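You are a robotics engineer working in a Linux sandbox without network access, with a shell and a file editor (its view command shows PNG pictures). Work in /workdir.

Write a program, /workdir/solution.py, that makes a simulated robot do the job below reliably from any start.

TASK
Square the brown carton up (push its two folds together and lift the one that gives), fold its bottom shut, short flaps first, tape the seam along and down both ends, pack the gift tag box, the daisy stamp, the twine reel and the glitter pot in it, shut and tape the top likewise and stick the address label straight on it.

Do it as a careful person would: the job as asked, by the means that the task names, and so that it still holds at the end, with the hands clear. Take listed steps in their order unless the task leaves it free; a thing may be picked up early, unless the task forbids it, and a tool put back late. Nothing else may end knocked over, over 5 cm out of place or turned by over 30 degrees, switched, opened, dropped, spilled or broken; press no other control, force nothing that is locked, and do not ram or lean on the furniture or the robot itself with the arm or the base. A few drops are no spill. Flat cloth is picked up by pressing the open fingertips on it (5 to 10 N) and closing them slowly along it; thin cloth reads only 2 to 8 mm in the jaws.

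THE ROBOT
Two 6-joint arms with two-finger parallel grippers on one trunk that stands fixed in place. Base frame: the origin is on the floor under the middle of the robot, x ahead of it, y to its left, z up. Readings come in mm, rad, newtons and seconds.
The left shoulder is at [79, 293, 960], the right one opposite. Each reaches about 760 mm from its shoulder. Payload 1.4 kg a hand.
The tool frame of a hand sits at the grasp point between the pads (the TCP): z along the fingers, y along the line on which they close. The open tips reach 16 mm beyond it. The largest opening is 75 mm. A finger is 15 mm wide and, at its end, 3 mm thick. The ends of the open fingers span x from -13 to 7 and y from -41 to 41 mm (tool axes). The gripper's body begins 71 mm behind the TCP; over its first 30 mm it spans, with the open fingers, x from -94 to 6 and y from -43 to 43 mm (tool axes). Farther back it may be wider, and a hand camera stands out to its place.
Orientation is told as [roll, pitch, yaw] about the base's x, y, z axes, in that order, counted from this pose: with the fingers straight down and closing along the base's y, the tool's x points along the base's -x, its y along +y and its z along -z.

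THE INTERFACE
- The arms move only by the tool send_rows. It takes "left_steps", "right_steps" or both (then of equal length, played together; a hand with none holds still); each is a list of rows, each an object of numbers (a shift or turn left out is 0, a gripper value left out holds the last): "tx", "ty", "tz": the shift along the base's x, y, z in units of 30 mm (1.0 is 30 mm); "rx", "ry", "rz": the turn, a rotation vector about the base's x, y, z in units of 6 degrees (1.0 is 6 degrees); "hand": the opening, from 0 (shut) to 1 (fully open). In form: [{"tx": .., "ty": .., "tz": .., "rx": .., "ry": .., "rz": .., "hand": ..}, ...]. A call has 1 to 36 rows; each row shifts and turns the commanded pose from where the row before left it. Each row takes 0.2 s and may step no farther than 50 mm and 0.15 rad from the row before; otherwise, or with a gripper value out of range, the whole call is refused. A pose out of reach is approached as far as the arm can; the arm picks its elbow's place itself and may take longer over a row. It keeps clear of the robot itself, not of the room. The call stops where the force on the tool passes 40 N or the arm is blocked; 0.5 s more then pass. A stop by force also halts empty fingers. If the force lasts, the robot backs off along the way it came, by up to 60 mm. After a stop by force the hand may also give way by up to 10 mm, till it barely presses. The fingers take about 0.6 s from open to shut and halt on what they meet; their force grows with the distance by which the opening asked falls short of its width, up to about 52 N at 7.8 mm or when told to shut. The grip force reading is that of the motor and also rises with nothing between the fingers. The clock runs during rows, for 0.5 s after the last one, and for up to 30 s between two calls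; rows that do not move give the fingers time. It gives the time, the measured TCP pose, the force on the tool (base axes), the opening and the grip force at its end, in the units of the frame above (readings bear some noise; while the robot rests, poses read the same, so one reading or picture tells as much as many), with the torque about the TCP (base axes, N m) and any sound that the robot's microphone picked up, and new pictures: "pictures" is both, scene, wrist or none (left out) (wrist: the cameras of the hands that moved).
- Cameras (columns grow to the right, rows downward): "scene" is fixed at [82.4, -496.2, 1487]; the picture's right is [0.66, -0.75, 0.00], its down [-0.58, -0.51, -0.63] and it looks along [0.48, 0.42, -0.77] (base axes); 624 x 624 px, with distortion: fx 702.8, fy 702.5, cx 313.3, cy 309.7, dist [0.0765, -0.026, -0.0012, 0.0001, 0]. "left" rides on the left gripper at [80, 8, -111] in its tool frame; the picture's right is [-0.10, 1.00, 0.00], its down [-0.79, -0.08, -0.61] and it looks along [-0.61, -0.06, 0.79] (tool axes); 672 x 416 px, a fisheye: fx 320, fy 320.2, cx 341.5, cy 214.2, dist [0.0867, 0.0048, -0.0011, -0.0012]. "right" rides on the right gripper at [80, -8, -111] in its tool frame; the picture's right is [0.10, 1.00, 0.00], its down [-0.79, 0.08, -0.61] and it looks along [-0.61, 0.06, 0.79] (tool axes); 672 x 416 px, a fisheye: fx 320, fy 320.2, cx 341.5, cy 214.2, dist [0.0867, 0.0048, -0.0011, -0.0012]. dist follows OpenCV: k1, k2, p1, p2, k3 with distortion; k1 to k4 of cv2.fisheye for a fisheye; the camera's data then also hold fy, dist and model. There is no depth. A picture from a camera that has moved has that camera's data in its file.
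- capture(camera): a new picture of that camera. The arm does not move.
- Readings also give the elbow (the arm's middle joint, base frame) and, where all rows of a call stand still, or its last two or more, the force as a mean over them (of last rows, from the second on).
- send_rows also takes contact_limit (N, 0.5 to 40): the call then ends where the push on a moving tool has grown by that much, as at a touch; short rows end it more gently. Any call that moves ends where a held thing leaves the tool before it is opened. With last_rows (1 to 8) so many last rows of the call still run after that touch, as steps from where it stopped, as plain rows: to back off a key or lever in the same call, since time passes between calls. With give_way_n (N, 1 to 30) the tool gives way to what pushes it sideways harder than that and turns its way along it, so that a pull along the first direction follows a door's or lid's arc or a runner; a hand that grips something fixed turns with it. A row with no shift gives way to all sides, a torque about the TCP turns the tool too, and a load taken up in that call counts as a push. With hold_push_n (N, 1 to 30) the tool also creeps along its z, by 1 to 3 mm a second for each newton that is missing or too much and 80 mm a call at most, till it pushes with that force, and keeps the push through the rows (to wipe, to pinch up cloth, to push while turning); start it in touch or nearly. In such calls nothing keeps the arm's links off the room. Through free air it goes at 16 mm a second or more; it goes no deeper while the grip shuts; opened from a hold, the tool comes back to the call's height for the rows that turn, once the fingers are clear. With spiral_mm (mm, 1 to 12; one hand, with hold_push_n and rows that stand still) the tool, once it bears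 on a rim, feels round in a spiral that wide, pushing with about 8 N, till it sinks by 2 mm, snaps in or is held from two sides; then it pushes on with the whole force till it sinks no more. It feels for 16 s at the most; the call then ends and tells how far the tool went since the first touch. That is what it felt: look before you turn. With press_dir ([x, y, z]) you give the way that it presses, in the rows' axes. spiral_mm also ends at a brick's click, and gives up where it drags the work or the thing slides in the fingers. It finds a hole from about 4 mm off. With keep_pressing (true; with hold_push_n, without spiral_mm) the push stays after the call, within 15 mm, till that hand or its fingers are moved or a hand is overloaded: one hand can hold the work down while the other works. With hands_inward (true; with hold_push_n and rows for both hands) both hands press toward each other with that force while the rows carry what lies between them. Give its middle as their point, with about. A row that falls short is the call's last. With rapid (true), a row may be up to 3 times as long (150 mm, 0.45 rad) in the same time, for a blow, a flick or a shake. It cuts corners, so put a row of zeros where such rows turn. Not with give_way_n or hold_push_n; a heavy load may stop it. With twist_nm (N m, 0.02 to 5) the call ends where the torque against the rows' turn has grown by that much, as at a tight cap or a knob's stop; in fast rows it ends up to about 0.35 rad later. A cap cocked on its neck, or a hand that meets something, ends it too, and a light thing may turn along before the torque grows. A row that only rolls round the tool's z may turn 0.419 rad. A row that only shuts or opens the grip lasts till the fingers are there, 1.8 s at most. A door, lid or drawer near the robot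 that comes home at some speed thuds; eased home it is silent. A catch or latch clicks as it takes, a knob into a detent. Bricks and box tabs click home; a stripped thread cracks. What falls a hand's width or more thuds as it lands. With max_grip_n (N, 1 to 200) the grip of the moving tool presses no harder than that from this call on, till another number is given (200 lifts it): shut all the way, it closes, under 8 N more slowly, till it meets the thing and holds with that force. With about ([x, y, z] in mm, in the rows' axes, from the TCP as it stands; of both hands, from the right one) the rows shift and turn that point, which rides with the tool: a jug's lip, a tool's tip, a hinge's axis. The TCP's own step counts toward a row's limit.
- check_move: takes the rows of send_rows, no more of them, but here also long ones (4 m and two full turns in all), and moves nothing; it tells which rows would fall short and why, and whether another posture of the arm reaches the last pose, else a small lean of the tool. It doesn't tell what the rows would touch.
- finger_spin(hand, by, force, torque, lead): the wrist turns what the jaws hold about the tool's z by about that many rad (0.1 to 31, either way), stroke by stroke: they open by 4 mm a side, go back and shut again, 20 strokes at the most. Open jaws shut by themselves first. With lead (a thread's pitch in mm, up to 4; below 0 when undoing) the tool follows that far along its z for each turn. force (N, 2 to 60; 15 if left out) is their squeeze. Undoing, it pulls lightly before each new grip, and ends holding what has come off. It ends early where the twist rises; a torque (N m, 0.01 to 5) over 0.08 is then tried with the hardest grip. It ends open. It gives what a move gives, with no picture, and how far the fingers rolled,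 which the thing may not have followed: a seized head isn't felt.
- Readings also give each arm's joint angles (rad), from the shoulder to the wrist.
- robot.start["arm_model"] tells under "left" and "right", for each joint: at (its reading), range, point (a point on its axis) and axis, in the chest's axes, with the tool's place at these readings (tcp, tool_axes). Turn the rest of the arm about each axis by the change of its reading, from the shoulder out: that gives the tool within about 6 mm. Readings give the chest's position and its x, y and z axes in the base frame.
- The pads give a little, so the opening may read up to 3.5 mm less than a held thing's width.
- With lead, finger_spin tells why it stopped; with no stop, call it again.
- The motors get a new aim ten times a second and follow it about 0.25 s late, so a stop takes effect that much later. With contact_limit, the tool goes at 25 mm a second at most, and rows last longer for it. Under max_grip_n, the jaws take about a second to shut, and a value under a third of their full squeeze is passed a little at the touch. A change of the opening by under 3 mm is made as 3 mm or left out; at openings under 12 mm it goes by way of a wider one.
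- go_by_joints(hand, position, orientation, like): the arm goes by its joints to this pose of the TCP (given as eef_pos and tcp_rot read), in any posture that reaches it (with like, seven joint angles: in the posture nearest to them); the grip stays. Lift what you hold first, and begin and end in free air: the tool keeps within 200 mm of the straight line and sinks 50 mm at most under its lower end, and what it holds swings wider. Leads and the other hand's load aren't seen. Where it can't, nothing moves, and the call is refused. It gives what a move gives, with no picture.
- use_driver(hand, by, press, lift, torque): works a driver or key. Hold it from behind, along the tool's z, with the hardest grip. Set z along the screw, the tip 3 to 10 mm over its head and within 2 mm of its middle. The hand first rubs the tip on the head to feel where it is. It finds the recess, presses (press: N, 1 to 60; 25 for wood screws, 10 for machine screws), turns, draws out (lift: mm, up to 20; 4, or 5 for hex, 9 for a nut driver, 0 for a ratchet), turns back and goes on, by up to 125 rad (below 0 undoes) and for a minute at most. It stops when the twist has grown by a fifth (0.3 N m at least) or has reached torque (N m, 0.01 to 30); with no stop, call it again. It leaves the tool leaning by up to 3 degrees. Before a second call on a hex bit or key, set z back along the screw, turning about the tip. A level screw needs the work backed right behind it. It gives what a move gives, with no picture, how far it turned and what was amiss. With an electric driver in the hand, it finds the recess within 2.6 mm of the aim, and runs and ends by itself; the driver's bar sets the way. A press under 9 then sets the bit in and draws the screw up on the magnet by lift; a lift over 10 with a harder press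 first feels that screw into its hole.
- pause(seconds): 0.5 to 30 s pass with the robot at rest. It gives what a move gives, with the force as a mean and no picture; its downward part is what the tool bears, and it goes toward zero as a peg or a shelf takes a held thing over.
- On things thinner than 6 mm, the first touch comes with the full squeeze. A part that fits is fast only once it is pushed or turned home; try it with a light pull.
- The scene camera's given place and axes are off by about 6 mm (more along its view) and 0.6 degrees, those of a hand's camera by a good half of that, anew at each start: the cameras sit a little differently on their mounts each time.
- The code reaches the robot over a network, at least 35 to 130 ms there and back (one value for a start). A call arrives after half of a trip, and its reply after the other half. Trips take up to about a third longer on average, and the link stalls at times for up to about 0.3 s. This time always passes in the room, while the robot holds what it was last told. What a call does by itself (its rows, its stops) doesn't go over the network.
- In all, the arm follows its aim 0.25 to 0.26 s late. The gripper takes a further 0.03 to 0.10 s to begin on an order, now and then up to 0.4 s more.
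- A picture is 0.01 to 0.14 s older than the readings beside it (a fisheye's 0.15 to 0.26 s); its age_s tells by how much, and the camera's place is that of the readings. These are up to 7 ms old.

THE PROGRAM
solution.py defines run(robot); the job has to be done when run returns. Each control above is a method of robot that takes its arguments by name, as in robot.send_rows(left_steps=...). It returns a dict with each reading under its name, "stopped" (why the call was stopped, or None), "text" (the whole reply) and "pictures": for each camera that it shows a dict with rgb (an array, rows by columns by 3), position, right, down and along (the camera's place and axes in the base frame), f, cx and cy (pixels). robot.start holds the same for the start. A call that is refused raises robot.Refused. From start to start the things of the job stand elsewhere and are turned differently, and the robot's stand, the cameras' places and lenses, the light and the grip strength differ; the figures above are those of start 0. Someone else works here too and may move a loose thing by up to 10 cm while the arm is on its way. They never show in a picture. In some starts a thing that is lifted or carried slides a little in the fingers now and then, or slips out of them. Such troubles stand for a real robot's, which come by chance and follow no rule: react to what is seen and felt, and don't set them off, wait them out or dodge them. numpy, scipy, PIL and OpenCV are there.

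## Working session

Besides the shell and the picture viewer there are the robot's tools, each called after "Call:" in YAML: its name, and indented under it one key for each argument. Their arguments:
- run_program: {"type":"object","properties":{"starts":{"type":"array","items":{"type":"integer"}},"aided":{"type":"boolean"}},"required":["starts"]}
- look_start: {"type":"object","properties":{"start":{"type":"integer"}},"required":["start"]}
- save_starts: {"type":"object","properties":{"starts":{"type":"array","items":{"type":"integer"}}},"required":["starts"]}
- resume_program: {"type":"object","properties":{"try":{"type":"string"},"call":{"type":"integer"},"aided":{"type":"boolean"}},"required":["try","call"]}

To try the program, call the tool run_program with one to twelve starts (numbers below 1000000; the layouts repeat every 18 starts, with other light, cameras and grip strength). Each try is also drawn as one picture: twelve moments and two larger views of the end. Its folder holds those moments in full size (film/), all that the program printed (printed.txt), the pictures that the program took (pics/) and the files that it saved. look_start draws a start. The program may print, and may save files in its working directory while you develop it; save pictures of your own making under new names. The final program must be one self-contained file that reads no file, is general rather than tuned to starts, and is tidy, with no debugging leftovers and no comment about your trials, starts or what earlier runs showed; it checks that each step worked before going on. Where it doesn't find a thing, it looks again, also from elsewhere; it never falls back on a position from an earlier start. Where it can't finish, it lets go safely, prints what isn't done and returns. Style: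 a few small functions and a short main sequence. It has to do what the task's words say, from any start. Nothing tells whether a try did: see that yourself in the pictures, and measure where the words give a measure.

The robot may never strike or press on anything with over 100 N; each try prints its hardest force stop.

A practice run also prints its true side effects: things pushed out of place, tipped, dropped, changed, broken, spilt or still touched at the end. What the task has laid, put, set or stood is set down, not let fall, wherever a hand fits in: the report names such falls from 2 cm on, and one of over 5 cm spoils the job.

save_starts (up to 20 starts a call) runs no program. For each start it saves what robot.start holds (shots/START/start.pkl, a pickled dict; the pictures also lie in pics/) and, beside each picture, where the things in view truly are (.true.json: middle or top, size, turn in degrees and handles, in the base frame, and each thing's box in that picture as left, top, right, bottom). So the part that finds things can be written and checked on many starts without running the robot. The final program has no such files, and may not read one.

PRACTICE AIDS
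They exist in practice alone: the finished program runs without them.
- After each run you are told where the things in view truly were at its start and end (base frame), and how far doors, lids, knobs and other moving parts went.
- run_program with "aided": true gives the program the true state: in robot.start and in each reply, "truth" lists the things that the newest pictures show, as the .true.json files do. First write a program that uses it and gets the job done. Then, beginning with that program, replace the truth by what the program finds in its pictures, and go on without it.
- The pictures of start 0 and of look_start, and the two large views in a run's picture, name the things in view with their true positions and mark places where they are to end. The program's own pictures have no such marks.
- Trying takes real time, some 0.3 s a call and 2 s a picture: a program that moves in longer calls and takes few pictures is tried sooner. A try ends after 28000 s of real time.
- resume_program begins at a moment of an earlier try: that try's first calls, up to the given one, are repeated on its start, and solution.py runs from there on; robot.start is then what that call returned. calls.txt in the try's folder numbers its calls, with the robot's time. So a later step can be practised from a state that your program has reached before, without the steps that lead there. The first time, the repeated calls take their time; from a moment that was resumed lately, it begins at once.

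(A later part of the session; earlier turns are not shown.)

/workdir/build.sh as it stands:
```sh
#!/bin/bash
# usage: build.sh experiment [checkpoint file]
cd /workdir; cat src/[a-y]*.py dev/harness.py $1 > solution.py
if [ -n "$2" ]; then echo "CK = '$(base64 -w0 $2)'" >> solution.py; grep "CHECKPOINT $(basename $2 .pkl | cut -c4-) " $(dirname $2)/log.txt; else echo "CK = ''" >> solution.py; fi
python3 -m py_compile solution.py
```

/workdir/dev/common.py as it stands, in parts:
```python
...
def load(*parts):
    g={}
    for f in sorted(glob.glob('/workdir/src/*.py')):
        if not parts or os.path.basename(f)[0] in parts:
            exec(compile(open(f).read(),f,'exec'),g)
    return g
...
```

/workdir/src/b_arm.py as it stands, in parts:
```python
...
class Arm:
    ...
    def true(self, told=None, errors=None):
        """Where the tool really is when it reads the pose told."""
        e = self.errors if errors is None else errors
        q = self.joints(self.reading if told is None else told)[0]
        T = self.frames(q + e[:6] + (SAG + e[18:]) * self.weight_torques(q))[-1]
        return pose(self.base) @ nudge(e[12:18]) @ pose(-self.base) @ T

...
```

```bash
cd /workdir; cat src/e_cal.py src/e_find.py src/g_gun.py
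```

```text
def survey_poses(rig, arm, mount):
    """Hand poses of varied posture from which the camera sees the bare part of the mat."""
    poses = []
    for tilt, swing, roll, height in ((5, 0, 0, 270), (10, 25, 55, 250), (25, -10, 85, 300), (0, -25, 30, 230),
                                      (30, 0, -10, 330), (5, -25, -55, 250), (20, 15, -85, 290), (0, 25, -30, 230)):
        options = []
        for more in range(0, 50, 5):
            for spot in ((60, 0), (60, 100), (60, -100), (0, 0), (0, 130), (0, -130), (-80, 130), (-80, -130)):
                target = apply(rig.mat, (*spot, 0))
                R = turn(Z, arm.bearing(target)) @ turn(Y, -tilt - more) @ turn(X, swing) @ turn(Z, roll) @ DOWN
                look = R @ mount[:3, :3] @ unit(vec(0, -0.3, 1))
                T = pose(target + look * height / max(-look[2], 0.5) * -1 - R @ mount[:3, 3], R)
                if arm.margin(T) > 0.12 and T[2, 3] > TABLE + 110 and apply(inv(rig.mat), T[:3, 3])[0] < 60 and T[0, 3] > 220:
                    options.append((more + np.hypot(spot[0] - 60, spot[1]) / 8, T))
        if options:
            poses.append(min(options, key=lambda option: option[0])[1])
    return poses


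def fit_arm(arm, shots, mat, chart):
    """Fits the arm's errors to its pictures of the mat. Returns how many of them agree with the fit."""
    shots = [(view, reading) for view, reading in shots if lock_hand_view(view, mat, chart)]

    def misses(x):
        offs = [inv(view.T) @ arm.camera(view, reading, x * SPREAD) for view, reading in shots]
        return np.reshape([np.r_[T[:3, 3] / 0.6, rotvec(T[:3, :3]) / 0.002] for T in offs], (-1, 6))

    x = np.zeros(len(SPREAD))
    for loss in ("soft_l1", "linear"):
        x = least_squares(lambda x: np.r_[misses(x).ravel(), x], x, loss=loss, max_nfev=25).x
        note(np.linalg.norm(misses(x), axis=1))
        shots = [shot for shot, miss in zip(shots, misses(x)) if np.linalg.norm(miss) < 7]
    arm.errors = x * SPREAD
    return len(shots)


def calibrate(rig):
    """Measures the scene camera and both arms against the mat."""
    rig.park(*rig.arms)
    scene = rig.look()
    rig.mat = find_mat(scene)
    if rig.mat is None:
        raise Trouble("the cutting mat was not found")
    rig.scene_camera = scene.T
    chart = mat_map(scene, rig.mat)
    for arm in rig.arms:
        mount = inv(arm.reading) @ rig.look(arm).told
        shots = []
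        for T in survey_poses(rig, arm, mount):
            rig.move({arm: T}, speed=45)
            shots.append((rig.look(arm), arm.reading))
        agree = fit_arm(arm, shots, rig.mat, chart)
        note(arm.side, len(shots), agree, np.degrees(arm.errors[:6]), arm.errors[6:9], arm.errors[12:15])
        if agree < 4:
            raise Trouble(f"the {arm.side} arm could not be measured against the mat")
        rig.park(arm)


# ---------------------------------------------------------------- finding things with flat tops

def box(x0, x1, y0, y1):
    return vec([x0, y0], [x1, y0], [x1, y1], [x0, y1])


def disc(radius, at=(0, 0)):
    return at + radius * turn(Z, np.arange(0, 360, 10))[:, :2, 0]


def coloured(view, hues=(0, 360), saturations=(0, 1), values=(0, 1)):
    mask = np.ones(view.rgb.shape[:2], bool)
    for channel, (low, high) in zip(hsv(view.rgb), (hues, saturations, values)):
        mask &= (channel >= low) & (channel <= high)
    return mask


def match(view, layers, guess, reach, angles, step, rim=8):
    """The pose near a guess in which level outlines, each (mask, height, corners), fit best, and how well: 1 is perfect."""
    size = int((max(np.linalg.norm(corners, axis=1).max() for *_, corners in layers) + rim) / step) + 1
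    span = step * np.arange(-size - int(reach / step), size + int(reach / step) + 1)
    charts = [view.rectify(2 * mask.astype(np.float32) - 1, guess @ pose(height * Z), span, span) for mask, height, _ in layers]
    ring = cv2.getStructuringElement(cv2.MORPH_ELLIPSE, (2 * int(rim / step) + 1,) * 2)
    scores = np.zeros((len(angles), *[len(span) - 2 * size] * 2), np.float32)
    for k, angle in enumerate(angles):
        for chart, (*_, corners) in zip(charts, layers):
            shape = np.zeros((2 * size + 1,) * 2, np.uint8)
            cv2.fillPoly(shape, [np.int32(16 * (corners @ turn(Z, angle)[:2, :2].T / step + size))], 255, cv2.LINE_AA, 4)
            shape = shape.astype(np.float32) / 255
            stamp = 2 * shape - cv2.dilate(shape, ring) - 0.7 * cv2.erode(shape, ring)
            scores[k] += cv2.matchTemplate(chart, stamp / np.abs(stamp).sum(), cv2.TM_CCORR) / len(layers)
    top = np.unravel_index(scores.argmax(), scores.shape)
    nearby = tuple(slice(max(i - 3, 0), i + 4) for i in top)
    k, row, column = np.array(ndimage.center_of_mass(np.maximum(scores[nearby] - scores[top] + 0.02, 0))) + [part.start for part in nearby]
    return guess @ flat_pose(span[size] + step * column, span[size] + step * row, np.interp(k, range(len(angles)), angles), 0), scores[top]


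def gun_layers(view):
    blue, orange = coloured(view, (195, 290), (0.1, 1), (0.12, 1)), coloured(view, (12, 45), (0.55, 1), (0.25, 1))
    return [(blue, 27, disc(37, (37, 12))), (blue, 14, box(-153, -20, -28, -4)), (blue | orange, 10, disc(56, (37, 12)))]


def label_layers(view):
    value = hsv(view.rgb)[2]
    return [(cv2.morphologyEx(np.uint8(coloured(view, saturations=(0, 0.3), values=(0.5, 1))), cv2.MORPH_CLOSE, np.ones((7, 7))) > 0, 0, box(-57, 57, -38, 38))]


def tray_layers(view):
    return [(~(tan(view) > 0) & ~(green(view) > 0), 6, box(-90, 90, -90, 90))]


def flat_layers(view):
    return [(green(view) == 0, 4, vec([-127, 100], [-51, 100], [-51, 105], [51, 105], [51, 100], [127, 100], [127, -250], [51, -250], [51, -255], [-51, -255],
                                      [-51, -250], [-127, -250]) + (0, 75))]


def find_leaflet(view, mat):
    """The frame of the leaflet's lower edge."""
    xs, ys = np.arange(90, 300, 2.0), np.arange(-120, 160, 5.0)
    white = view.rectify(coloured(view, saturations=(0, 0.22), values=(0.4, 1)).astype(np.float32), mat, xs, ys)
    edge = xs[np.argmax(cv2.blur(white, (5, 1)) > 0.7, axis=1)] - 3
    slope, place = stats.siegelslopes(edge, ys)
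    return mat @ flat_pose(place, 0, -np.degrees(np.arctan(slope)), 0)


# ---------------------------------------------------------------- the room

TABLE_EDGE = -245


def furnish(rig, gun, label, tray, leaflet):
    """Tells the rig what stands in its way."""
    mat, base = rig.mat, np.eye(4)
    rig.room = {"table": [block(mat, (TABLE_EDGE, -900, -200), (500, 640, 0))],
                "walls": [block(mat, (-1500, 630, -700), (700, 900, 1500)), block(base, (-300, -400, 0), (150, 400, 900)), block(base, (-900, -900, 1380), (1200, 900, 1900))],
                "leaflet": [block(leaflet @ pose(-10 * X, turn(Y, 42)), (0, -230, 0), (150, 230, 360))],
                "feeder": [block(label, (-36, -62, -75), (88, 62, 3)), block(label, (-57, -38, -2), (0, 38, 3))],
                "tray": [block(tray, (-92, -92, 0), (92, 92, 14))], "goods": [block(tray, (-72, -72, 0), (72, 72, 40))],
                "rest": [block(mat, (70, 400, 0), (330, 630, 130)), block(mat, (130, -700, 0), (400, -430, 100))], "gun": gun_blocks(gun)}


def free_spot(rig, ideal, heading_at, height):
    """The place for the upright carton that is free and nearest to an ideal one."""
    things = [part for name, group in rig.room.items() if name != "table" for part in group]
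    outline = vec(*[(x, y, 15) for x in np.linspace(-78, 78, 5) for y in np.linspace(-108, 108, 7)])
    places = apply(rig.mat, [(x, y, 0) for x in range(-170, 101, 5) for y in range(-150, 201, 5)])
    for place in places[np.argsort(np.linalg.norm(places[:, :2] - ideal, axis=1))]:
        spot = flat_pose(*place[:2], heading_at(place))
        if apply(inv(rig.mat) @ spot, outline)[:, 0].min() > TABLE_EDGE - 5 and distances(apply(spot, outline), things).min() > 25:
            return pose(height * Z) @ spot
    raise Trouble("there is no free place for the carton")


# ---------------------------------------------------------------- the tape gun

ROLLER, ROLL = vec(142, -48, 0), vec(37, 12, 0)
GUN = vec(*[[x, -16, 0, 19] for x in range(-140, -20, 25)], *[[37 + 28 * np.cos(a), 12 + 28 * np.sin(a), 0, 32] for a in np.arange(7) * 0.9],
          [100, 0, 0, 27], [120, -30, 14, 14], [120, -30, -14, 14], [142, -48, 14, 13], [142, -48, -14, 13])


def gun_blocks(T):
    return [block(T, (-153, -27, -29), (-20, -5, 16)), block(T @ pose(ROLL), (-52, -45, -29), (52, 52, 29)), block(T, (80, -60, -29), (154, 30, 27))]


def gun_grip(at, lean, side):
    """The hand's pose on the handle, in the gun's frame: leaning toward the roll, the camera on the roll's side or not."""
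    return pose((at, -16, -6), facing(turn(Y, -lean) @ -Z, side * X))


WORK_GRIP = gun_grip(-42, 0, 1)


def gun_on_seam(y, z, degrees):
    """The gun's pose in the carton's frame, with its roller at y, z and its nose pointing at an angle from the seam."""
    nose = turn(X, degrees) @ Y
    R = np.column_stack([nose, np.cross(nose, X), -X])
    return pose(vec(0, y, z) - R @ ROLLER, R)


def hold_gun(arm, grip, weight=4.0):
    """Tells the arm that it holds the gun by this grip."""
    arm.held = np.column_stack([apply(inv(grip), GUN[:, :3]), GUN[:, 3]])
    arm.weight, arm.weight_at, arm.point = weight, apply(inv(grip), (25, 0, 0)), apply(inv(grip), ROLLER)


def hold_nothing(arm):
    arm.held, arm.weight, arm.point = np.zeros((0, 4)), 0.0, TIP


def plan_regrasp(rig, place):
    """A first grip on the lying gun and a place to lay it down in, from which the hand can take it the other way round."""
    arm, options = rig.right, []
    handle = pose((-70, -16, 0))
    swings = [(turned, shift) for turned in range(0, 111, 15) for shift in itertools.product((-60, -30, 0, 30), (-40, 0, 40, 80))]
    places = np.array([pose(vec(*shift, 0) @ rig.mat[:3, :3].T) @ place @ handle @ pose(R=turn(Z, turned)) @ inv(handle) for turned, shift in swings])
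    costs = vec(*[turned / 15 + np.hypot(*shift) / 20 for turned, shift in swings])
    bodies = places[:, None] @ pose(GUN[:, :3])
    things = [part for name, group in rig.room.items() if name not in ("table", "gun") for part in group]
    free = ((distances(bodies[..., :3, 3], things) - GUN[:, 3]).min(1) > 15) & ((inv(rig.mat) @ bodies)[:, 5:, 0, 3].min(1) > TABLE_EDGE + 20)
    free &= (inv(rig.mat) @ bodies)[..., 1, 3].max(1) < -MAT[1] + 20
    ups = pose(vec(0, 60)[:, None] * Z)
    things += rig.room["table"]
    second = np.where(free, rate(arm, ups @ (places @ WORK_GRIP)[:, None], things, 0.7), -99)
    for at, lean in itertools.product((-70, -95, -120), (0, 15, 30, 45)):
        grip = gun_grip(at, lean, -1)
        paths = ups @ (np.stack(np.broadcast_arrays(place, places), 1) @ grip)[:, :, None]
        marks = np.minimum(rate(arm, paths.reshape(-1, 4, 4, 4), things + [gun_blocks(np.repeat(paths[:, :, 0] @ inv(grip), 2, 1))[1]][:0], 0.7), second)
        merits = np.where(marks > 0, 100 + np.minimum(marks, 6) - costs + at / 10, marks)
        options.append((merits.max(), (grip, places[merits.argmax()])))
    note("regrasp", [round(o[0]) for o in options])
    return feasible(arm, *max(options, key=lambda option: option[0]))


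def lift_gun(rig, place, grip, things):
    arm = rig.right
    rig.grip({arm: 0.7})
    rig.travel(arm, pose(60 * Z) @ place @ grip, things)
    rig.move({arm: place @ grip}, speed=15, within=1.5)
    rig.grip({arm: 0}, rows=6)
    hold_gun(arm, grip)
    rig.room["gun"] = []
    rig.move({arm: pose(30 * Z) @ place @ grip}, speed=10)


def lay_gun(rig, place, grip, things):
    arm = rig.right
    rig.travel(arm, pose(30 * Z) @ place @ grip, things, speed=25)
    rig.move({arm: place @ grip}, speed=6)
    hold_nothing(arm)
    let_go(rig, arm, 0.7)
    rig.room["gun"] = gun_blocks(place)


def weakness(arm, T, press):
    """By how many newtons a hand in these poses falls short of pressing down so hard."""
    return np.maximum(press - arm.strength(arm.joints(T)[0], -Z), 0)


def back_wall(rig, carton):
    """Sets the left hand's open fingertips against the left end."""
    arm, leans = rig.left, np.arange(50, 96, 5.0)
    axes = carton.T[:3, :3] @ np.concatenate([turn(X, -leans) @ facing(-Z, side * Y) for side in (1, -1)])
    paths = touch(apply(carton.T, [(0, HALF[1] + out, TOP - 22) for out in (25, 1)]), carton.T[:3, 1], axes[:, None])[0]
    plan = choose(rig, arm, paths, carton.blocks() + arm_blocks(rig.right), 1, np.tile(np.abs(leans - 80) / 4, 2))
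    rig.grip({arm: 1})
    rig.travel(arm, plan[0], carton.blocks(), within=3)
    rig.move({arm: plan[1]}, speed=10, within=2)


def hold_seam(rig, carton):
    """Closes both long flaps with the left hand's fingers, drawing them together toward the seam."""
    arm = rig.left
    lean, y = vec(*itertools.product(range(10, 61, 5), (50, 75))).T
    axes = carton.T[:3, :3] @ turn(X, -lean) @ facing(-Z, Y)
    paths = touch(apply(carton.T, y[:, None, None] * Y + (TOP + vec(72, 35, 15, 0))[:, None] * Z), Z, axes[:, None])[0]
    shut = carton.moved()
    shut.folds["long", 1, 1] = shut.folds["long", -1, 1] = 90
    plan = choose(rig, arm, paths, shut.blocks() + arm_blocks(rig.right), 1, weakness(arm, paths[:, -1], 14) + y / 25)
    rig.travel(arm, plan[0], carton.blocks(), within=2)
    for T, press, opening in zip([*plan[1:], plan[-1]], (2, 5, 7, 11), (1, 0.7, 0.4, 0.3)):
        arm.opening = opening
        rig.work({arm: [(T, -press * Z)]}, most=3)
    carton.folds = shut.folds


def steady(rig, carton, stops, press):
    """Presses the left hand's fingertips on the taped top, clear of the gun's further way."""
    arm, guns = rig.left, carton.T @ np.array([gun_on_seam(*stop[:3]) for stop in stops])
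    things = [part for T in guns[::2] for part in gun_blocks(T) + arm_blocks(rig.right, T @ WORK_GRIP, 0.3)]
    places = vec(*itertools.product((0, 20, 40, 60), (-60, -30, 0, 30, 60), (TOP,)))
    axes = ORIENTATIONS[touch(Z, Z, ORIENTATIONS)[1] > 0.3]
    paths = touch(apply(carton.T, places[:, None, None] + vec(35, 0)[:, None] * Z), Z, axes[:, None])[0].reshape(-1, 2, 4, 4)
    costs = np.repeat(places[:, 0] / 9, len(axes)) + weakness(arm, paths[:, -1], press)
    plan = choose(rig, arm, paths, things + carton.blocks(), 0, costs)
    note("steady at", apply(inv(carton.T) @ plan[1], TIP), weakness(arm, plan[1], press))
    rig.grip({arm: 0})
    rig.travel(arm, plan[0], carton.blocks(), within=2)
    rig.work({arm: [(plan[1], -5 * Z), (plan[1], -press * Z)]})


def roll(rig, carton, stops, backing=0.0, press=0.0, speed=6):
    """Takes the roller through stops (y, z, the nose's angle, push along y, push along z). The left hand may back the carton and press on it."""
    left, right = rig.arms
    pushes = vec(*[(0, *stop[3:]) for stop in stops]) @ carton.T[:3, :3].T
    paths = {right: [(carton.T @ gun_on_seam(*stop[:3]) @ WORK_GRIP, push) for stop, push in zip(stops, pushes)]}
    if backing:
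        paths[left] = [(left.goal, -backing * push * (1, 1, 0) - press * Z) for push in pushes]
    return rig.work(paths, speed, within=4, most=3, log=lambda: gunlog(rig, f"{right.push}", WORK_GRIP))


def tape(rig, carton):
    """Runs the gun up the right end, along the seam and down the left end, and cuts the tape there."""
    left, right = rig.arms
    end, top, low = HALF[1] + 12, TOP + 11, TOP - 48
    rig.travel(right, carton.T @ gun_on_seam(-end - 45, low, 268) @ WORK_GRIP, carton.blocks(), speed=25)
    back_wall(rig, carton)
    rig.move({right: carton.T @ gun_on_seam(-end - 10, low, 268) @ WORK_GRIP}, speed=10, within=2)
    roll(rig, carton, [(-end, low, 268, 0, 0), (-end, low, 268, 7, 0), (-end, TOP - 16, 264, 7, 0), (-end, TOP - 14, 264, 0, 0)], 1)
    snap(rig, "wall")
    rig.move({left: pose(25 * carton.T[:3, 1]) @ left.goal}, speed=15)
    locate(rig, carton)
    hold_seam(rig, carton)
    roll(rig, carton, [(-end - 2, TOP + 5, 260, 0, 0), (-end + 8, top + 3, 258, 0, 0), (-98, top, 256, 0, -3), (-95, top, 256, 0, -11)])
    snap(rig, "corner")
    rig.follow({left: [left.goal, pose(50 * Z) @ left.goal]}, speed=15)
    rig.rest(left, carton.blocks())
    roll(rig, carton, [(y, top, 243 - y / 8, 0.5, -11) for y in (-55, -10, 35, 80)], speed=10)
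    snap(rig, "along")
    stops = [(80, top, 233, 0, -11), (96, top, 230, 0.5, -9), (104, top, 229, 0.5, -2), (end + 3, top - 3, 228, 0.5, 0), (end + 4, TOP - 14, 226, 0, -0.5),
             (end, TOP - 16, 225, -6, 0), (end, low, 224, -6, -0.5), (end, low, 240, -5, 0), (end, low, 255, -3, 0), (end + 30, low + 10, 255, 0, 0)]
    steady(rig, carton, stops, 25)
    snap(rig, "steady")
    roll(rig, carton, stops[1:5])
    roll(rig, carton, stops[5:7], 0.5, 25)
    snap(rig, "down")
    roll(rig, carton, stops[7:], 0.5, 25)
    snap(rig, "cut")
    rig.follow({left: [left.goal, pose(40 * Z) @ left.goal]}, speed=15)
    rig.rest(left, carton.blocks())
```

```bash
cd /workdir; cat src/h_pack.py dev/harness.py dev/e7.py lg.sh dev/sheet.py dev/common.py
```

```text
# ---------------------------------------------------------------- the goods

# Name: length, width, height, whether it is round, and its place on the carton's floor.
GOODS = {"gift tag box": (70, 45, 28, False, (41, 26)), "daisy stamp": (50, 36, 25, False, (-17, 34)),
         "twine reel": (44, 44, 34, True, (-16, -35)), "glitter pot": (40, 40, 34, True, (40, -37))}
PAD, FLOOR = vec(-3, 0, 7), -45.5


def item_block(name, T):
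    length, width, height, is_round, _ = GOODS[name]
    half = vec(length, width) / 2 * (0.9 if is_round else 1)
    return block(T, (*-half, 0), (*half, height))


def item_grip(name, lean):
    """The hand's pose on a thing, in the thing's frame, leaning so that the camera rises."""
    R = turn(Y, lean) @ DOWN
    return pose((GOODS[name][2] - 8) * Z - R @ PAD, R)


def plan_stowing(rig, arm, carton, name, things):
    """How to lean the hand on a thing, and its way down into the carton, which is hardly longer than the hand."""
    _, width, _, _, (x, y) = GOODS[name]
    options = vec(*itertools.product(range(5, 31, 5), (90, -90), (-10, -5, 0, 5, 10), range(-4, 21, 4), (4, 8, 12)))
    lean, side, yaw, tilt, drop = options.T[..., None]
    shares, heights = vec(0, 0.4, 1, 1, 1), vec(160, 110, 70, 35, 0) + drop + width / 2 * np.abs(np.sin(np.radians(tilt)))
    places = pose(vec(0, y, FLOOR) + x * shares[:, None] * X + heights[..., None] * Z, turn(Y, -tilt * shares - 8 * (1 - shares)) @ turn(Z, side + yaw))
    paths = carton.T @ places @ item_grip(name, lean)
    marks = rate(arm, paths, rig.around(arm, *carton.blocks(), *things), (width + 4) / 75, touching=False)
    k = np.argmax(np.where(marks > 0, marks - drop[:, 0] / 12, marks - 9))
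    note("stow", name, options[k], marks[k].round(1))
    return lean[k, 0], feasible(arm, marks[k] + 2, paths[k])


def grips_on(name, place, lean):
    """All ways down to a grip on a thing that stands in this place."""
    grips = place @ pose(R=turn(Z, np.arange(0, 360, 15 if GOODS[name][3] else 180))) @ item_grip(name, np.reshape(lean, (-1, 1)))
    return pose(vec(50, 0)[:, None] * Z) @ grips.reshape(-1, 1, 4, 4)


def pick(rig, arm, name, place, plan, things):
    width = GOODS[name][1]
    rig.grip({arm: (width + 24) / 75})
    rig.travel(arm, plan[0], [*things, item_block(name, place)], within=2)
    snap(rig, "above", arm)
    rig.move({arm: plan[1]}, speed=12, within=1.5)
    rig.grip({arm: 0}, rows=7, max_grip_n=20)
    note("width", arm.width)
    arm.held = vec([*PAD[:2], 14, 30])
    rig.move({arm: plan[0]}, speed=12)


def put(rig, arm, name, way, things):
    rig.travel(arm, way[0], things, speed=30, within=2)
    for T in way[1:]:
        rig.move({arm: T}, speed=10, within=2)
    snap(rig, "down")
    hold_nothing(arm)
    rig.grip({arm: (GOODS[name][1] + 7) / 75}, max_grip_n=200)
    rig.follow({arm: way[-2::-1]}, speed=12)


def pass_on(rig, name, place, lean, things):
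    """The left hand sets a thing down where the right one can take it with this lean. Returns that place."""
    left, right = rig.arms
    opening, leans = (GOODS[name][1] + 24) / 75, vec(-30, -15, 0, 15)
    spots = [rig.mat @ flat_pose(x, y, yaw, 0) for x in (-190, -160, -130, -100) for y in (90, 120, 150) for yaw in range(0, 360, 30)]
    room = [part for group in rig.room.values() for part in group] + list(things)
    takes = np.array([grips_on(name, spot, lean)[0] for spot in spots])
    second = rate(right, takes, room, opening).reshape(-1, 2, 6).max(1).repeat(2, 0).ravel()
    firsts = grips_on(name, place, leans).reshape(len(leans), -1, 2, 4, 4)
    first = rate(left, firsts.reshape(-1, 2, 4, 4), room, opening).reshape(len(leans), -1)
    lays = pose(vec(50, 2)[:, None] * Z) @ (np.array(spots) @ item_grip(name, leans[:, None]))[:, :, None]
    marks = np.minimum(np.minimum(rate(left, lays.reshape(-1, 2, 4, 4), room, opening).reshape(len(leans), -1), second), first.max(1)[:, None])
    i, j = np.unravel_index(marks.argmax(), marks.shape)
    note("pass", leans[i], marks[i, j].round(1), spots[j][:2, 3], heading(spots[j]).round())
    pick(rig, left, name, place, feasible(left, marks[i, j], firsts[i, first[i].argmax()]), things)
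    put(rig, left, name, lays[i, j], things)
    rig.rest(left, things)
    return spots[j]


def pack(rig, arm, carton, name, places, packed):
    _, width, _, _, slot = GOODS[name]
    place = places.pop(name)
    rig.room["goods"] = [item_block(*item) for item in places.items()]
    lean, way = plan_stowing(rig, arm, carton, name, [item_block(*item) for item in packed.items()])
    if arm is rig.right:
        rig.rest(arm, carton.blocks())
        place = pass_on(rig, name, place, lean, carton.blocks())
    pick(rig, arm, name, place, choose(rig, arm, grips_on(name, place, lean), carton.blocks(), (width + 24) / 75), carton.blocks())
    put(rig, arm, name, way, carton.blocks())
    packed[name] = carton.T @ pose((*slot, FLOOR), turn(Z, 90))


# ---- development harness
import pickle, json, os, time, traceback
np.set_printoptions(precision=1, suppress=True, linewidth=200)
import sys, types, base64, io
MOD = sys.modules['job'] = types.ModuleType('job')
for _n, _c in list(globals().items()):
    if isinstance(_c, type) and _c.__module__ == __name__:
        _c.__module__ = 'job'; setattr(MOD, _n, _c)
class Counted:
    def __init__(self, robot, n=0):
        self._r, self.n, self.start, self.Refused, self.last, self.t = robot, n, robot.start, robot.Refused, robot.start, 0
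        self.shots = []
    def __getattr__(self, name):
        f = getattr(self._r, name)
        def g(**kw):
            self.n += 1
            r = f(**kw)
            self.last = r; self.t = r.get('t', self.t)
            with open('trace.txt', 'a') as o:
                o.write(f"{self.n} t={self.t} {name} {[(k, len(v) if 'steps' in k else v) for k, v in kw.items()]} stopped={r.get('stopped')} " + ' '.join(f"{s[0].upper()} {r.get(s+'_eef_pos')} F{r.get(s+'_wrist_force')} w{r.get(s+'_gripper_width')}" for s in ('left', 'right') if s+'_steps' in kw) + ' ' + ' | '.join(l for l in r['text'].split('\n') if not any(l.startswith(w) for w in ('t:', 'left_', 'right_', 'chest', 'left joints allow', 'right joints allow', 'taken'))) + '\n')
            return r
        return g
ROBOT = [None]
def note(*a):
    with open('log.txt', 'a') as o:
        print(f'[{ROBOT[0].n}]', *a, file=o)
def checkpoint(rig, name):
    r, rig.robot = rig.robot, None
    reply, rig.reply = rig.reply, None
    pickle.dump((r.n, rig), open(f'ck_{name}.pkl', 'wb'))
    rig.robot, rig.reply = r, reply
    note('CHECKPOINT', name, 't', r.t)
def begin(robot):
    if not CK:
        ROBOT[0] = Counted(robot)
        return Rig(ROBOT[0])
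    n, rig = pickle.loads(base64.b64decode(CK))
    rig.robot = ROBOT[0] = Counted(robot, n)
    rig.take(robot.pause(seconds=0.5)); ROBOT[0].n += 1
    return rig
def things(rig):
    return {t['name'].replace('brown carton ', ''): t for t in rig.robot.last.get('truth', [])}
def snap(rig, name, arm=None):
    v = rig.look(arm)
    k = len([f for f in os.listdir('.') if f.startswith('s_') and f.endswith('.png')])
    cv2.imwrite(f's_{k:02d}_{name}.png', v.rgb[..., ::-1])
    T = things(rig)
    pickle.dump(dict(view=v.__dict__, truth=T, arms={a.side: (a.now(), a.q, a.width) for a in rig.arms}), open(f's_{k:02d}_{name}.pkl', 'wb'))
    c = T.get('brown carton')
    note(name, (c['centre'], c['yaw'], c['tilt']) if c else '', ' '.join(f"{''.join(w[0] for w in n.split()[:2])}{t['now']:.0f}" for n, t in sorted(T.items(), key=lambda i: i[0].split()[1:]) if 'now' in t),
         '| L', apply(rig.left.now(), TIP), rig.left.force, 'R', apply(rig.right.now(), TIP), rig.right.force)
    return v

def state(rig, name):
    rig.take(rig.robot.pause(seconds=0.5))
    T = things(rig); c = T.get('brown carton')
    note(name, (c['centre'], c['yaw'], c['tilt']) if c else '', ' '.join(f"{''.join(w[0] for w in n.split()[:2])}{t['now']:.1f}" for n, t in sorted(T.items(), key=lambda i: i[0].split()[1:]) if 'now' in t),
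         '| L', apply(rig.left.now(), TIP), np.array(rig.reply['left_mean force']), 'R', apply(rig.right.now(), TIP), np.array(rig.reply['right_mean force']))
def wall(rig):
    T = things(rig)
    return T['left wall']['now'] if 'left wall' in T else T['right wall']['now'] if 'right wall' in T else 180 - T['back wall']['now']

def joints_log(rig):
    out=[]
    for a in rig.arms:
        fr=a.frames(a.q); p=fr[-1][:3,3]; F=np.array(rig.reply.get(a.side+'_mean force',a.force)); M=np.array(rig.reply[a.side+'_torque'])
        tau=[(f[:3,:3]@ax)@(np.cross((p-f[:3,3])/1000,F)+M) for f,ax in zip(fr,AXES)]
        out.append((a.side,a.joints(a.aim)[0]-a.q,np.array(tau)))
    with open('joints.pkl','ab') as o: pickle.dump(out,o)

OFFSET=vec(-9,-2,0)
def furnish_dev(rig):
    m=rig.mat
    rig.room=dict(table=[block(m,(-245,-900,-200),(500,640,0))],wall=[block(m,(-1500,630,-700),(700,900,1500))],
      trunk=[block(np.eye(4),(-300,-400,0),(150,400,900)),block(np.eye(4),(-900,-900,1380),(1200,900,1900))],
      leaflet=[block(m@pose((160,0,0),turn(Y,42)),(0,-230,0),(150,230,360))],
      feeder=[block(flat_pose(596,103,0),(-85,-62,0),(62,62,78))],tray=[block(flat_pose(371,123,0),(-92,-92,0),(92,92,14)),block(flat_pose(371,123,0),(-72,-72,0),(72,72,40))],
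      cloth=[block(m,(70,400,0),(330,630,130))],bin=[block(m,(130,-700,0),(400,-430,100))],
      gun=[block(flat_pose(446,-527,0),(-155,-30,0),(-20,0,48)),block(flat_pose(446,-527,0),(-30,-62,0),(155,67,58))])
def upgrade(rig):
    fresh=Arm('left')
    for a in rig.arms:
        for k,v in fresh.__dict__.items(): a.__dict__.setdefault(k,v)
def true_carton(rig):
    """Frame from the truth: x from the back wall to the front wall."""
    T=things(rig); return {k:vec(*T[k]['centre'])+OFFSET for k in ('brown carton','back wall','left wall','right wall') if k in T}

def weigh(rig, arm, n=2):
    T, out = arm.goal, []
    for dz in (20, -20) * n:
        rig.follow({arm: [pose((0, 0, dz)) @ T, T]}, speed=10)
        rig.take(rig.robot.pause(seconds=1)); out.append(np.r_[rig.reply[arm.side + '_mean force'], np.array(rig.reply[arm.side + '_torque']) * 100])
    return np.mean(out, 0)
def true_gun(rig):
    g = things(rig).get('blue tape gun')
    return g and (g['centre'], g['yaw'], g['tilt'], g.get('handles'))
def aim_camera(rig, arm, target, far=220, things=(), prefer=None):
    mount = inv(arm.reading) @ View(rig.robot.capture(camera=arm.side)['pictures'][arm.side]).told
    look = ORIENTATIONS @ mount[:3, :3] @ unit(vec(0, -0.45, 1))
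    Ts = pose(target - look * far - ORIENTATIONS @ mount[:3, 3], ORIENTATIONS)
    marks = rate(arm, Ts[:, None], rig.around(arm, *things), touching=False)
    best = np.argmax(np.where(marks > 3, look @ unit(vec(*prefer)) + marks / 200, -9))
    rig.travel(arm, Ts[best], things)
def truth_front(rig):
    rig.look(); T = things(rig); c = T['brown carton']
    a = wall(rig) if any('wall' in k for k in T) else 90
    return flat_pose(*(vec(*c['centre']) + OFFSET)[:2], c['yaw'] + 90), a - 90
def truth_frame(rig):
    """Sets the standing carton's frame and shear from the truth."""
    F, shear = truth_front(rig)
    z = things(rig)['brown carton']['centre'][2]
    rig.carton.T, rig.carton.shear = pose((z - TABLE) * Z) @ F @ pose(turn(Z, shear) @ X * 76.75), shear
    note('carton', rig.carton.T[:3, 3], heading(rig.carton.T).round(1), round(shear, 1))
def brief(rig, *more):
    T = things(rig); c = T.get('brown carton')
    note(*([c['centre'], c['yaw'], c['tilt']] if c else []), ' '.join(f"{''.join(w[0] for w in n.split()[:2])}{t['now']:.0f}" for n, t in sorted(T.items(), key=lambda i: i[0].split()[1:]) if 'now' in t and abs(t['now']) > 2 and n not in ('right wall', 'back wall')), *more)
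def gunlog(rig, name, g2):
    R = rig.right; G = R.now() @ inv(g2); t = things(rig).get('blue tape gun'); C = inv(rig.carton.T)
    note(name, 'roller', apply(C @ G, ROLLER), 'gun err', t and vec(*t['centre']) + OFFSET - G[:3, 3], t and t['tilt'], 'F', R.force, rig.left.force, 'new', [(n, x['centre'], x.get('size')) for n, x in things(rig).items() if 'tape' in n and 'gun' not in n], rig.reply.get('sound'))
def heard(rig):
    return ''.join(l[6:] for l in rig.reply['text'].split('\n') if l.startswith('heard:'))
def gunlog(rig, name, g2):
    R = rig.right; G = inv(rig.carton.T) @ R.now() @ inv(g2); c = things(rig).get('brown carton')
    note(name, 'roller', apply(G, ROLLER), 'th %.0f' % (np.degrees(np.arctan2(G[2, 0], G[1, 0])) % 360), 'F', R.force, c and (c['centre'], c['yaw'], c['tilt']), heard(rig))
def roll_to(rig, g2, y, z, th, fy, fz, left=None, speed=6):
    C = rig.carton.T; L, R = rig.arms
    paths = {R: [(C @ gun_on_seam(y, z, th) @ g2, C[:3, :3] @ vec(0, fy, fz))]}
    if left is not None: paths[L] = [(L.goal, C[:3, :3] @ vec(0, -0.6 * fy, -left))]
    s = rig.follow(paths, speed=speed)
    gunlog(rig, f'({y},{z},{th},{fy},{fz}){s or ""}', g2)
def locate_truth(rig, carton):
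    rig.look(); T = things(rig); c = T['brown carton']; p = vec(*c['centre']) + OFFSET; old = carton.T
    if abs(old[2, 2]) > 0.7:
        h = heading(old) + wrap(c['yaw'] + 90 - heading(old), 180)
        shear = carton.shear if not any('wall' in k for k in T) else wall(rig) - 90
        if carton.folds['long', 1, -1] > 45 or carton.folds['short', 1, 1] > 45 and abs(shear) > 10: shear = 0
        carton.T = min([flat_pose(*p[:2], h, p[2]) @ pose(turn(Z, shear) @ X * 76.75 * s) for s in (1, -1)], key=lambda F: gap(F, old)[0]); carton.shear = shear
    else:
        h0 = np.degrees(np.arctan2(-old[0, 1], old[1, 1])); h = h0 + wrap(c['yaw'] + 90 - h0, 180)
        carton.T = pose((*p[:2], old[2, 3]), turn(Z, h - h0) @ old[:3, :3])
    note('locate', carton.T[:3, 3], 'h %.1f shear %.1f' % (heading(carton.T), carton.shear), 'moved %.1f %.1f' % gap(old, carton.T), 'tilt', c['tilt'])
if 'locate' not in globals(): locate = locate_truth
def truth_goods(rig):
    rig.look(); T = things(rig)
    return {n: flat_pose(*(vec(*T[n]['centre']) + OFFSET)[:2], T[n]['yaw'], T[n]['foot_top_z'][0]) for n in GOODS if n in T}
def stage(rig, name):
    """Whether a stage has still to be run; saves a checkpoint before it."""
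    done = rig.__dict__.setdefault('done', [])
    if name in done: return False
    checkpoint(rig, name); done.append(name)
    if name == STOP: raise SystemExit
    return True
STOP='tip'
def job(rig):
    L,R=rig.arms
    if stage(rig,'open'):
        L.accept();R.accept()
        rig.G=flat_pose(446,-527,0,769)
        furnish(rig,rig.G,flat_pose(570,103,0,815),flat_pose(371,123,0),flat_pose(659,-195,0))
        rig.A=free_spot(rig,(400,-80),lambda p:R.bearing(p)-20,127)
        rig.B=free_spot(rig,(450,-70),lambda p:R.bearing(p)+27,127)
        front,_=truth_front(rig)
        open_up(rig,front)
        rig.carton=c=lying(*truth_front(rig))
        stand_up(rig,c,rig.A@pose(R=turn(Z,-c.shear/3)))
        locate(rig,c)
    c=rig.carton
    if stage(rig,'square'):
        square(rig,c,rig.A)
        let_go(rig,L)
        locate(rig,c)
    if stage(rig,'fold'):
        fold_end(rig,c,rig.B)
    if stage(rig,'long'):
        for side in (1,-1):
            fold_long(rig,c,side)
            locate(rig,c)
        rig.rest(L,c.blocks())
    if stage(rig,'gun'):
        rig.g1,rig.G2=plan_regrasp(rig,rig.G)
        lift_gun(rig,rig.G,rig.g1,c.blocks());lay_gun(rig,rig.G2,rig.g1,c.blocks());lift_gun(rig,rig.G2,WORK_GRIP,c.blocks())
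    if stage(rig,'tape'):
        tape(rig,c)
        lay_gun(rig,rig.G2,WORK_GRIP,c.blocks())
        rig.rest(R,c.blocks())
        snap(rig,'taped');locate(rig,c)
        aim_camera(rig,L,apply(c.T,(0,108,30)),200,c.blocks(),apply(c.T,(0,-1,-.5))-c.T[:3,3]);snap(rig,'end',L);rig.rest(L,c.blocks())
    if stage(rig,'tip'):
        tip_over(rig,c,rig.A)
        locate(rig,c)
    if stage(rig,'stand'):
        rig.P=free_spot(rig,(430,-240),R.bearing,53)
        stand_up(rig,c,rig.P);locate(rig,c);snap(rig,'stood')
    if stage(rig,'pack'):
        rig.rest(R,c.blocks());rig.rest(L,c.blocks())
        places,packed=truth_goods(rig),{}
        for n in GOODS:
            pack(rig,R,c,n,places,packed);locate(rig,c);note(truth_goods(rig).get(n))
    stage(rig,'top')
def run(robot):
    rig=begin(robot); upgrade(rig)
    try: job(rig)
    except SystemExit: pass
    except Trouble as e: note('TROUBLE',e); snap(rig,'trouble')
#!/bin/bash
d=$(ls -dt /workdir/runs/* | head -1); echo $d
if [ "$1" = f ]; then sed 's/array//g' $d/log.txt; else sed 's/ [lrbf][bt]-\?[0-9.]\+//g; s/array//g' $d/log.txt; fi | sed 's/  */ /g; s/\[ /[/g; s/\.0,/,/g' | cut -c1-420
from common import *
import re
d=sorted(glob.glob('/workdir/runs/*'),key=os.path.getmtime)[-1] if sys.argv[1]=='last' else '/workdir/runs/'+sys.argv[1]
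fs=sorted(glob.glob(d+'/s_*.png'))
sel=sys.argv[2] if len(sys.argv)>2 else ''
if sel: fs=[fs[int(i)] for i in sel.split(',') if int(i)<len(fs)]
crop=[int(x) for x in sys.argv[3].split(',')] if len(sys.argv)>3 else [60,100,540,580]
size=int(sys.argv[4]) if len(sys.argv)>4 else 380
cols=int(sys.argv[5]) if len(sys.argv)>5 else 4
ims=[]
for f in fs:
    im=cv2.imread(f)[...,::-1]
    if im.shape[0]==624: im=im[crop[1]:crop[3],crop[0]:crop[2]]
    im=cv2.resize(im,(size,int(size*im.shape[0]/im.shape[1])),interpolation=cv2.INTER_AREA if size<im.shape[1] else cv2.INTER_CUBIC)
    cv2.putText(im,os.path.basename(f)[2:-4],(3,14),0,.5,(255,255,0),1);ims.append(im)
save('a',grid(ims,cols));print(d)
import sys,glob,pickle,json,os
sys.path.insert(0,'/workdir')
def load(*parts):
    g={}
    for f in sorted(glob.glob('/workdir/src/*.py')):
        if not parts or os.path.basename(f)[0] in parts:
            exec(compile(open(f).read(),f,'exec'),g)
    return g
import numpy as np,cv2
def start(s): return pickle.load(open(f'/workdir/shots/{s}/start.pkl','rb'))
def truth(s):
    seen={}
    for c in ['scene','left','right']:
        for t in json.load(open(f'/workdir/shots/{s}/pics/000_{c}.true.json'))['things']: seen[t['name']]=t
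    return seen
def pic(path):
    d=json.load(open(path[:-4]+'.json')); d['rgb']=cv2.imread(path)[...,::-1].copy(); return d
def save(name,im,f=1):
    if im.ndim==2: im=np.dstack([im]*3)
    if f!=1: im=cv2.resize(im,None,fx=f,fy=f,interpolation=cv2.INTER_CUBIC if f>1 else cv2.INTER_AREA)
    cv2.imwrite('/workdir/v/'+name+'.png',np.clip(im,0,255).astype(np.uint8)[...,::-1])
def grid(ims,cols):
    h=max(i.shape[0] for i in ims);w=max(i.shape[1] for i in ims)
    ims=[np.pad(i if i.ndim==3 else np.dstack([i]*3),((0,h-i.shape[0]),(0,w-i.shape[1]),(0,0))) for i in ims]
    while len(ims)%cols: ims.append(ims[0]*0)
    return np.vstack([np.hstack(ims[i:i+cols]) for i in range(0,len(ims),cols)])
np.set_printoptions(precision=2,suppress=True,linewidth=160)
def lastrun(): return sorted(glob.glob('/workdir/runs/*'),key=os.path.getmtime)[-1]
def snapview(View,run,k):
    d=lastrun() if run=='last' else '/workdir/runs/'+run
    s=pickle.load(open(sorted(glob.glob(d+'/s_*.pkl'))[k],'rb')); v=View.__new__(View); v.__dict__.update(s['view']); v.info=s; return v
```

```bash
cd /workdir; sed -i "s/^STOP='tip'/STOP='pack'/" dev/e7.py; ./build.sh dev/e7.py runs/069_start16/ck_tip.pkl; cat dev/dry.py dev/d1.py; python3 -c "
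import json
for t in json.load(open('shots/16/pics/000_scene.true.json'))['things']: print(t)"
```

```text
[349] CHECKPOINT tip t 561.4
"""Kinematic rehearsal of the job's steps in all layouts."""
from common import *
from fake import Fake
import time,traceback
g=load();globals().update(g)
LAY=pickle.load(open('layouts.pkl','rb'))
def true_layout(s):
    d=dict(LAY[s]);t=truth(s)
    mat=d['mat']
    if s==13: mat=d['mat']=pose((0,0,0))@mat
    off=vec(-10,-2,0)
    def P(n,z,dy=90):
        return flat_pose(*(vec(*t[n]['centre'])+off)[:2],heading(mat)+wrap(t[n]['yaw']+dy-heading(mat),180),z)
    if 'address label' in t: d['label']=P('address label',815)
    else: d['label']=mat@pose((80,310,75))
    if 'picking tray' in t: d['tray']=P('picking tray',740)
    else: d['tray']=mat@pose((-100,320,0))
    return d
LOG=[];VERB=[False]
def setup(s):
    d=true_layout(s)
    g['note']=(lambda *a:print('     ',*a)) if VERB[0] else (lambda *a:None)
    for n in ('snap','brief','state','checkpoint','locate','gunlog'): g[n]=lambda *a,**k:None
    def best(rig,arm,paths,things,opening,cost=0):
        blocks=[p for gr in rig.room.values() for p in gr]+list(things)
        marks=g['rate'](arm,paths,blocks,opening);merits=np.where(marks>0,100+marks-cost,marks);k=np.argmax(merits)
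        best.last[id(paths[k].base) if 0 else merits[k]]=marks[k]
        if VERB[0]:
            print('      best',arm.side,(marks>0).sum(),'/',len(marks),'mark %.1f'%marks[k],'along',(paths[k,1,:3,2]*100).round(),'cam',(paths[k,1,:3,0]*100).round())
            if marks[k]<=0:
                q,m=arm.joints(paths[k])
                if m.min()<0.04: print('        limit at step',m.argmin(),np.degrees(q[m.argmin()]).round())
                else:
                    gaps=np.array([room_left(arm,q,[b],opening,True) for b in blocks]);b,i=np.unravel_index(gaps.argmin(),gaps.shape)
                    c,r=balls(arm,q,opening);ball=(distances(c,[blocks[b]])-r)[i];ball[[0,1,2,3,16,17,18,19]]+=12
                    print('        step',i,'block',b,blocks[b][1]*2,'ball',ball.argmin(),'of',len(ball),c[i,ball.argmin()].round())
        return merits[k],paths[k]
    best.last={}
    def feasible(arm,merit,path):
        LOG.append('%s%.0f'%(arm.side[0],best.last.get(merit,merit)) + ('!' if merit<=0 else ''));return path
    def route2(arm,goal,blocks,want=14):
        try: return route(arm,goal,blocks,want)
        except Trouble: LOG.append('NOWAY'+arm.side[0]+'!');return [arm.joints(goal)[0]]
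    g['best'],g['feasible'],g['route']=best,feasible,route2
    poses={a:pose((270,y,1010),turn(Y,-15)@DOWN) for a,y in (('left',300),('right',-300))}
    f=Fake(g,poses);rig=Rig(f);rig.mat=d['mat']
    furnish(rig,d['gun'],d['label'],d['tray'],d['leaflet'])
    return rig,d,f
def step(name,f,fn,*a,**k):
    LOG.append('|'+name);b=f.bad
    if VERB[0]: print('   ',name)
    r=fn(*a,**k)
    if f.bad>b: LOG.append('OOR!')
    return r
def fmt(T): return '(%.0f,%.0f,%.0f)'%(T[0,3],T[1,3],heading(T))
def main(job):
    ss=[int(x) for x in sys.argv[1].split(',')] if len(sys.argv)>1 and sys.argv[1]!='all' else range(18)
    VERB[0]=len(sys.argv)>2 and sys.argv[2]=='v'
    def one(s):
        LOG.clear();rig,d,f=setup(s);t=time.time()
        try: job(rig,d,f)
        except Trouble as e: LOG.append('TROUBLE '+str(e))
        print(s,' '.join(LOG),'t%.0f cpu%.0f'%(f.t,time.time()-t),flush=True)
    ss=list(ss)
    if len(ss)>1 and os.fork()==0:
        for s in ss[1::2]: one(s)
        os._exit(0)
    for s in (ss[::2] if len(ss)>1 else ss): one(s)
    if len(ss)>1: os.wait()
from dry import *
def job(rig,d,f):
    L,R=rig.arms
    front=flat_pose(*d['flat'][:2,3],heading(d['flat']))
    grip,G2=step('regrasp',f,plan_regrasp,rig,d['gun'])
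    step('open',f,open_up,rig,front)
    c=lying(front@pose(-60*Y),-50.)
    A=free_spot(rig,(400,-80),lambda p:R.bearing(p)-20,127)
    B=free_spot(rig,(450,-70),lambda p:R.bearing(p)+27,127)
    LOG.append('A'+fmt(A)+' B'+fmt(B))
    step('stand',f,stand_up,rig,c,A@pose(R=turn(Z,-c.shear/3)))
    step('square',f,square,rig,c,A)
    let_go(rig,L)
    step('fold',f,fold_end,rig,c,B);step("long",f,fold_long,rig,c,1);fold_long(rig,c,-1)
    rig.rest(L,c.blocks())
    step('gun',f,lift_gun,rig,d['gun'],grip,c.blocks());lay_gun(rig,G2,grip,c.blocks());lift_gun(rig,G2,WORK_GRIP,c.blocks())
    step('tape',f,tape,rig,c)
    step('lay',f,lay_gun,rig,G2,WORK_GRIP,c.blocks())
    step('tip',f,tip_over,rig,c,A)
    arm=L if heading(rig.mat)>20 else R
    P=free_spot(rig,(400,150) if arm is L else (430,-240),lambda p:arm.bearing(p),53)
    LOG.append('P'+fmt(P))
    step('stand',f,stand_up,rig,c,P)
    rig.rest(R,c.blocks());rig.rest(L,c.blocks())
    places={n:d['tray']@pose((x,y,4),turn(Z,90)) for n,(x,y) in zip(GOODS,((42,38),(-42,-42),(-42,42),(42,-47)))};packed={}
    for n in GOODS: step(n[:3],f,pack,rig,arm,c,n,places,packed)
    rig.rest(L,c.blocks())
    A=pose(-74*Z)@A;B=pose(-74*Z)@B
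    way=step('drag',f,hold_flap,rig,R,c,'short',-1,A);rig.follow({R:way});c.T=A
    step('fold',f,fold_end,rig,c,B);step("long",f,fold_long,rig,c,1);fold_long(rig,c,-1)
    rig.rest(L,c.blocks());lift_gun(rig,G2,WORK_GRIP,c.blocks())
    step('tape',f,tape,rig,c)
main(job)
{'name': 'brown carton', 'centre': [425.0, -140.0, 742.0], 'size': [210.0, 101.0, 4.0], 'yaw': -90.0, 'tilt': 0, 'foot_top_z': [740.0, 743.0]}
{'name': 'gift tag box', 'centre': [422.0, 160.0, 758.0], 'size': [70.0, 45.0, 28.0], 'yaw': -90.0, 'tilt': 0, 'foot_top_z': [744.0, 772.0], 'box': [245, 203, 268, 218]}
{'name': 'brown carton inside', 'top': [380.0, -140.0, 818.0], 'size': [198.0, 138.0], 'yaw': -90.0}
{'name': 'daisy stamp', 'centre': [338.0, 83.0, 756.0], 'size': [50.0, 36.0, 25.0], 'yaw': -90.0, 'tilt': 0, 'foot_top_z': [744.0, 769.0], 'box': [209, 238, 218, 264]}
{'name': 'twine reel', 'centre': [338.0, 167.0, 761.0], 'size': [44.0, 44.0, 34.0], 'yaw': -90.0, 'tilt': 0, 'foot_top_z': [744.0, 778.0], 'box': [197, 208, 209, 234]}
{'name': 'glitter pot', 'centre': [422.0, 75.0, 761.0], 'size': [40.0, 40.0, 34.0], 'yaw': -90.0, 'tilt': 0, 'foot_top_z': [744.0, 778.0], 'box': [256, 231, 278, 254]}
{'name': 'address label', 'centre': [579.0, 105.0, 815.0], 'size': [76.0, 114.0, 0.0], 'yaw': -90.0, 'tilt': 0, 'foot_top_z': [814.0, 816.0], 'box': [305, 171, 378, 208]}
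{'name': 'brown carton left bottom flap', 'centre': [340.0, -110.0, 748.0], 'handles': [[310.0, -134.0, 749.0]], 'moves': 'turns', 'axis': [0.0, -1.0, 0.03], 'pivot': [378.0, -110.0, 748.0], 'now': 0.0, 'shut_open': [90.0, 0.0], 'box': [219, 295, 288, 371]}
{'name': 'brown carton front bottom flap', 'centre': [336.0, -140.0, 742.0], 'handles': [[306.0, -106.0, 742.0]], 'moves': 'turns', 'axis': [0.0, 1.0, 0.0], 'pivot': [374.0, -140.0, 742.0], 'now': 0.0, 'shut_open': [90.0, 0.0], 'box': [217, 307, 286, 407]}
{'name': 'picking tray', 'centre': [380.0, 125.0, 746.0], 'size': [180.0, 180.0, 12.0], 'yaw': -90.0, 'tilt': 0, 'foot_top_z': [740.0, 752.0], 'box': [182, 200, 297, 279]}
{'name': 'brown carton left wall', 'centre': [425.0, -110.0, 748.0], 'moves': 'turns', 'axis': [-1.0, 0.0, 0.0], 'pivot': [425.0, -185.0, 749.0], 'now': 2.0, 'shut_open': [90.0, 0.0], 'box': [261, 280, 344, 357]}
{'name': 'brown carton back bottom flap', 'centre': [336.0, -290.0, 751.0], 'handles': [[306.0, -324.0, 751.0]], 'moves': 'turns', 'axis': [0.0, -1.0, 0.0], 'pivot': [374.0, -290.0, 751.0], 'now': 0.0, 'shut_open': [90.0, 0.0], 'box': [239, 360, 334, 497]}
{'name': 'brown carton left top flap', 'centre': [510.0, -110.0, 748.0], 'handles': [[540.0, -110.0, 748.0]], 'moves': 'turns', 'axis': [0.0, 1.0, -0.03], 'pivot': [472.0, -110.0, 748.0], 'now': 0.0, 'shut_open': [90.0, 0.0], 'box': [313, 270, 387, 340]}
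{'name': 'brown carton back wall', 'centre': [425.0, -290.0, 751.0], 'moves': 'turns', 'axis': [-1.0, 0.0, 0.0], 'pivot': [425.0, -395.0, 749.0], 'now': 178.0, 'shut_open': [90.0, 0.0], 'box': [286, 340, 405, 481]}
{'name': 'brown carton front top flap', 'centre': [514.0, -140.0, 742.0], 'handles': [[544.0, -140.0, 742.0]], 'moves': 'turns', 'axis': [0.0, -1.0, 0.0], 'pivot': [476.0, -140.0, 742.0], 'now': 0.0, 'shut_open': [90.0, 0.0], 'box': [346, 272, 388, 342]}
{'name': 'brown carton right bottom flap', 'centre': [340.0, -320.0, 744.0], 'handles': [[310.0, -296.0, 744.0]], 'moves': 'turns', 'axis': [0.0, 1.0, -0.03], 'pivot': [378.0, -320.0, 744.0], 'now': -0.0, 'shut_open': [90.0, 0.0], 'box': [283, 479, 334, 498]}
```

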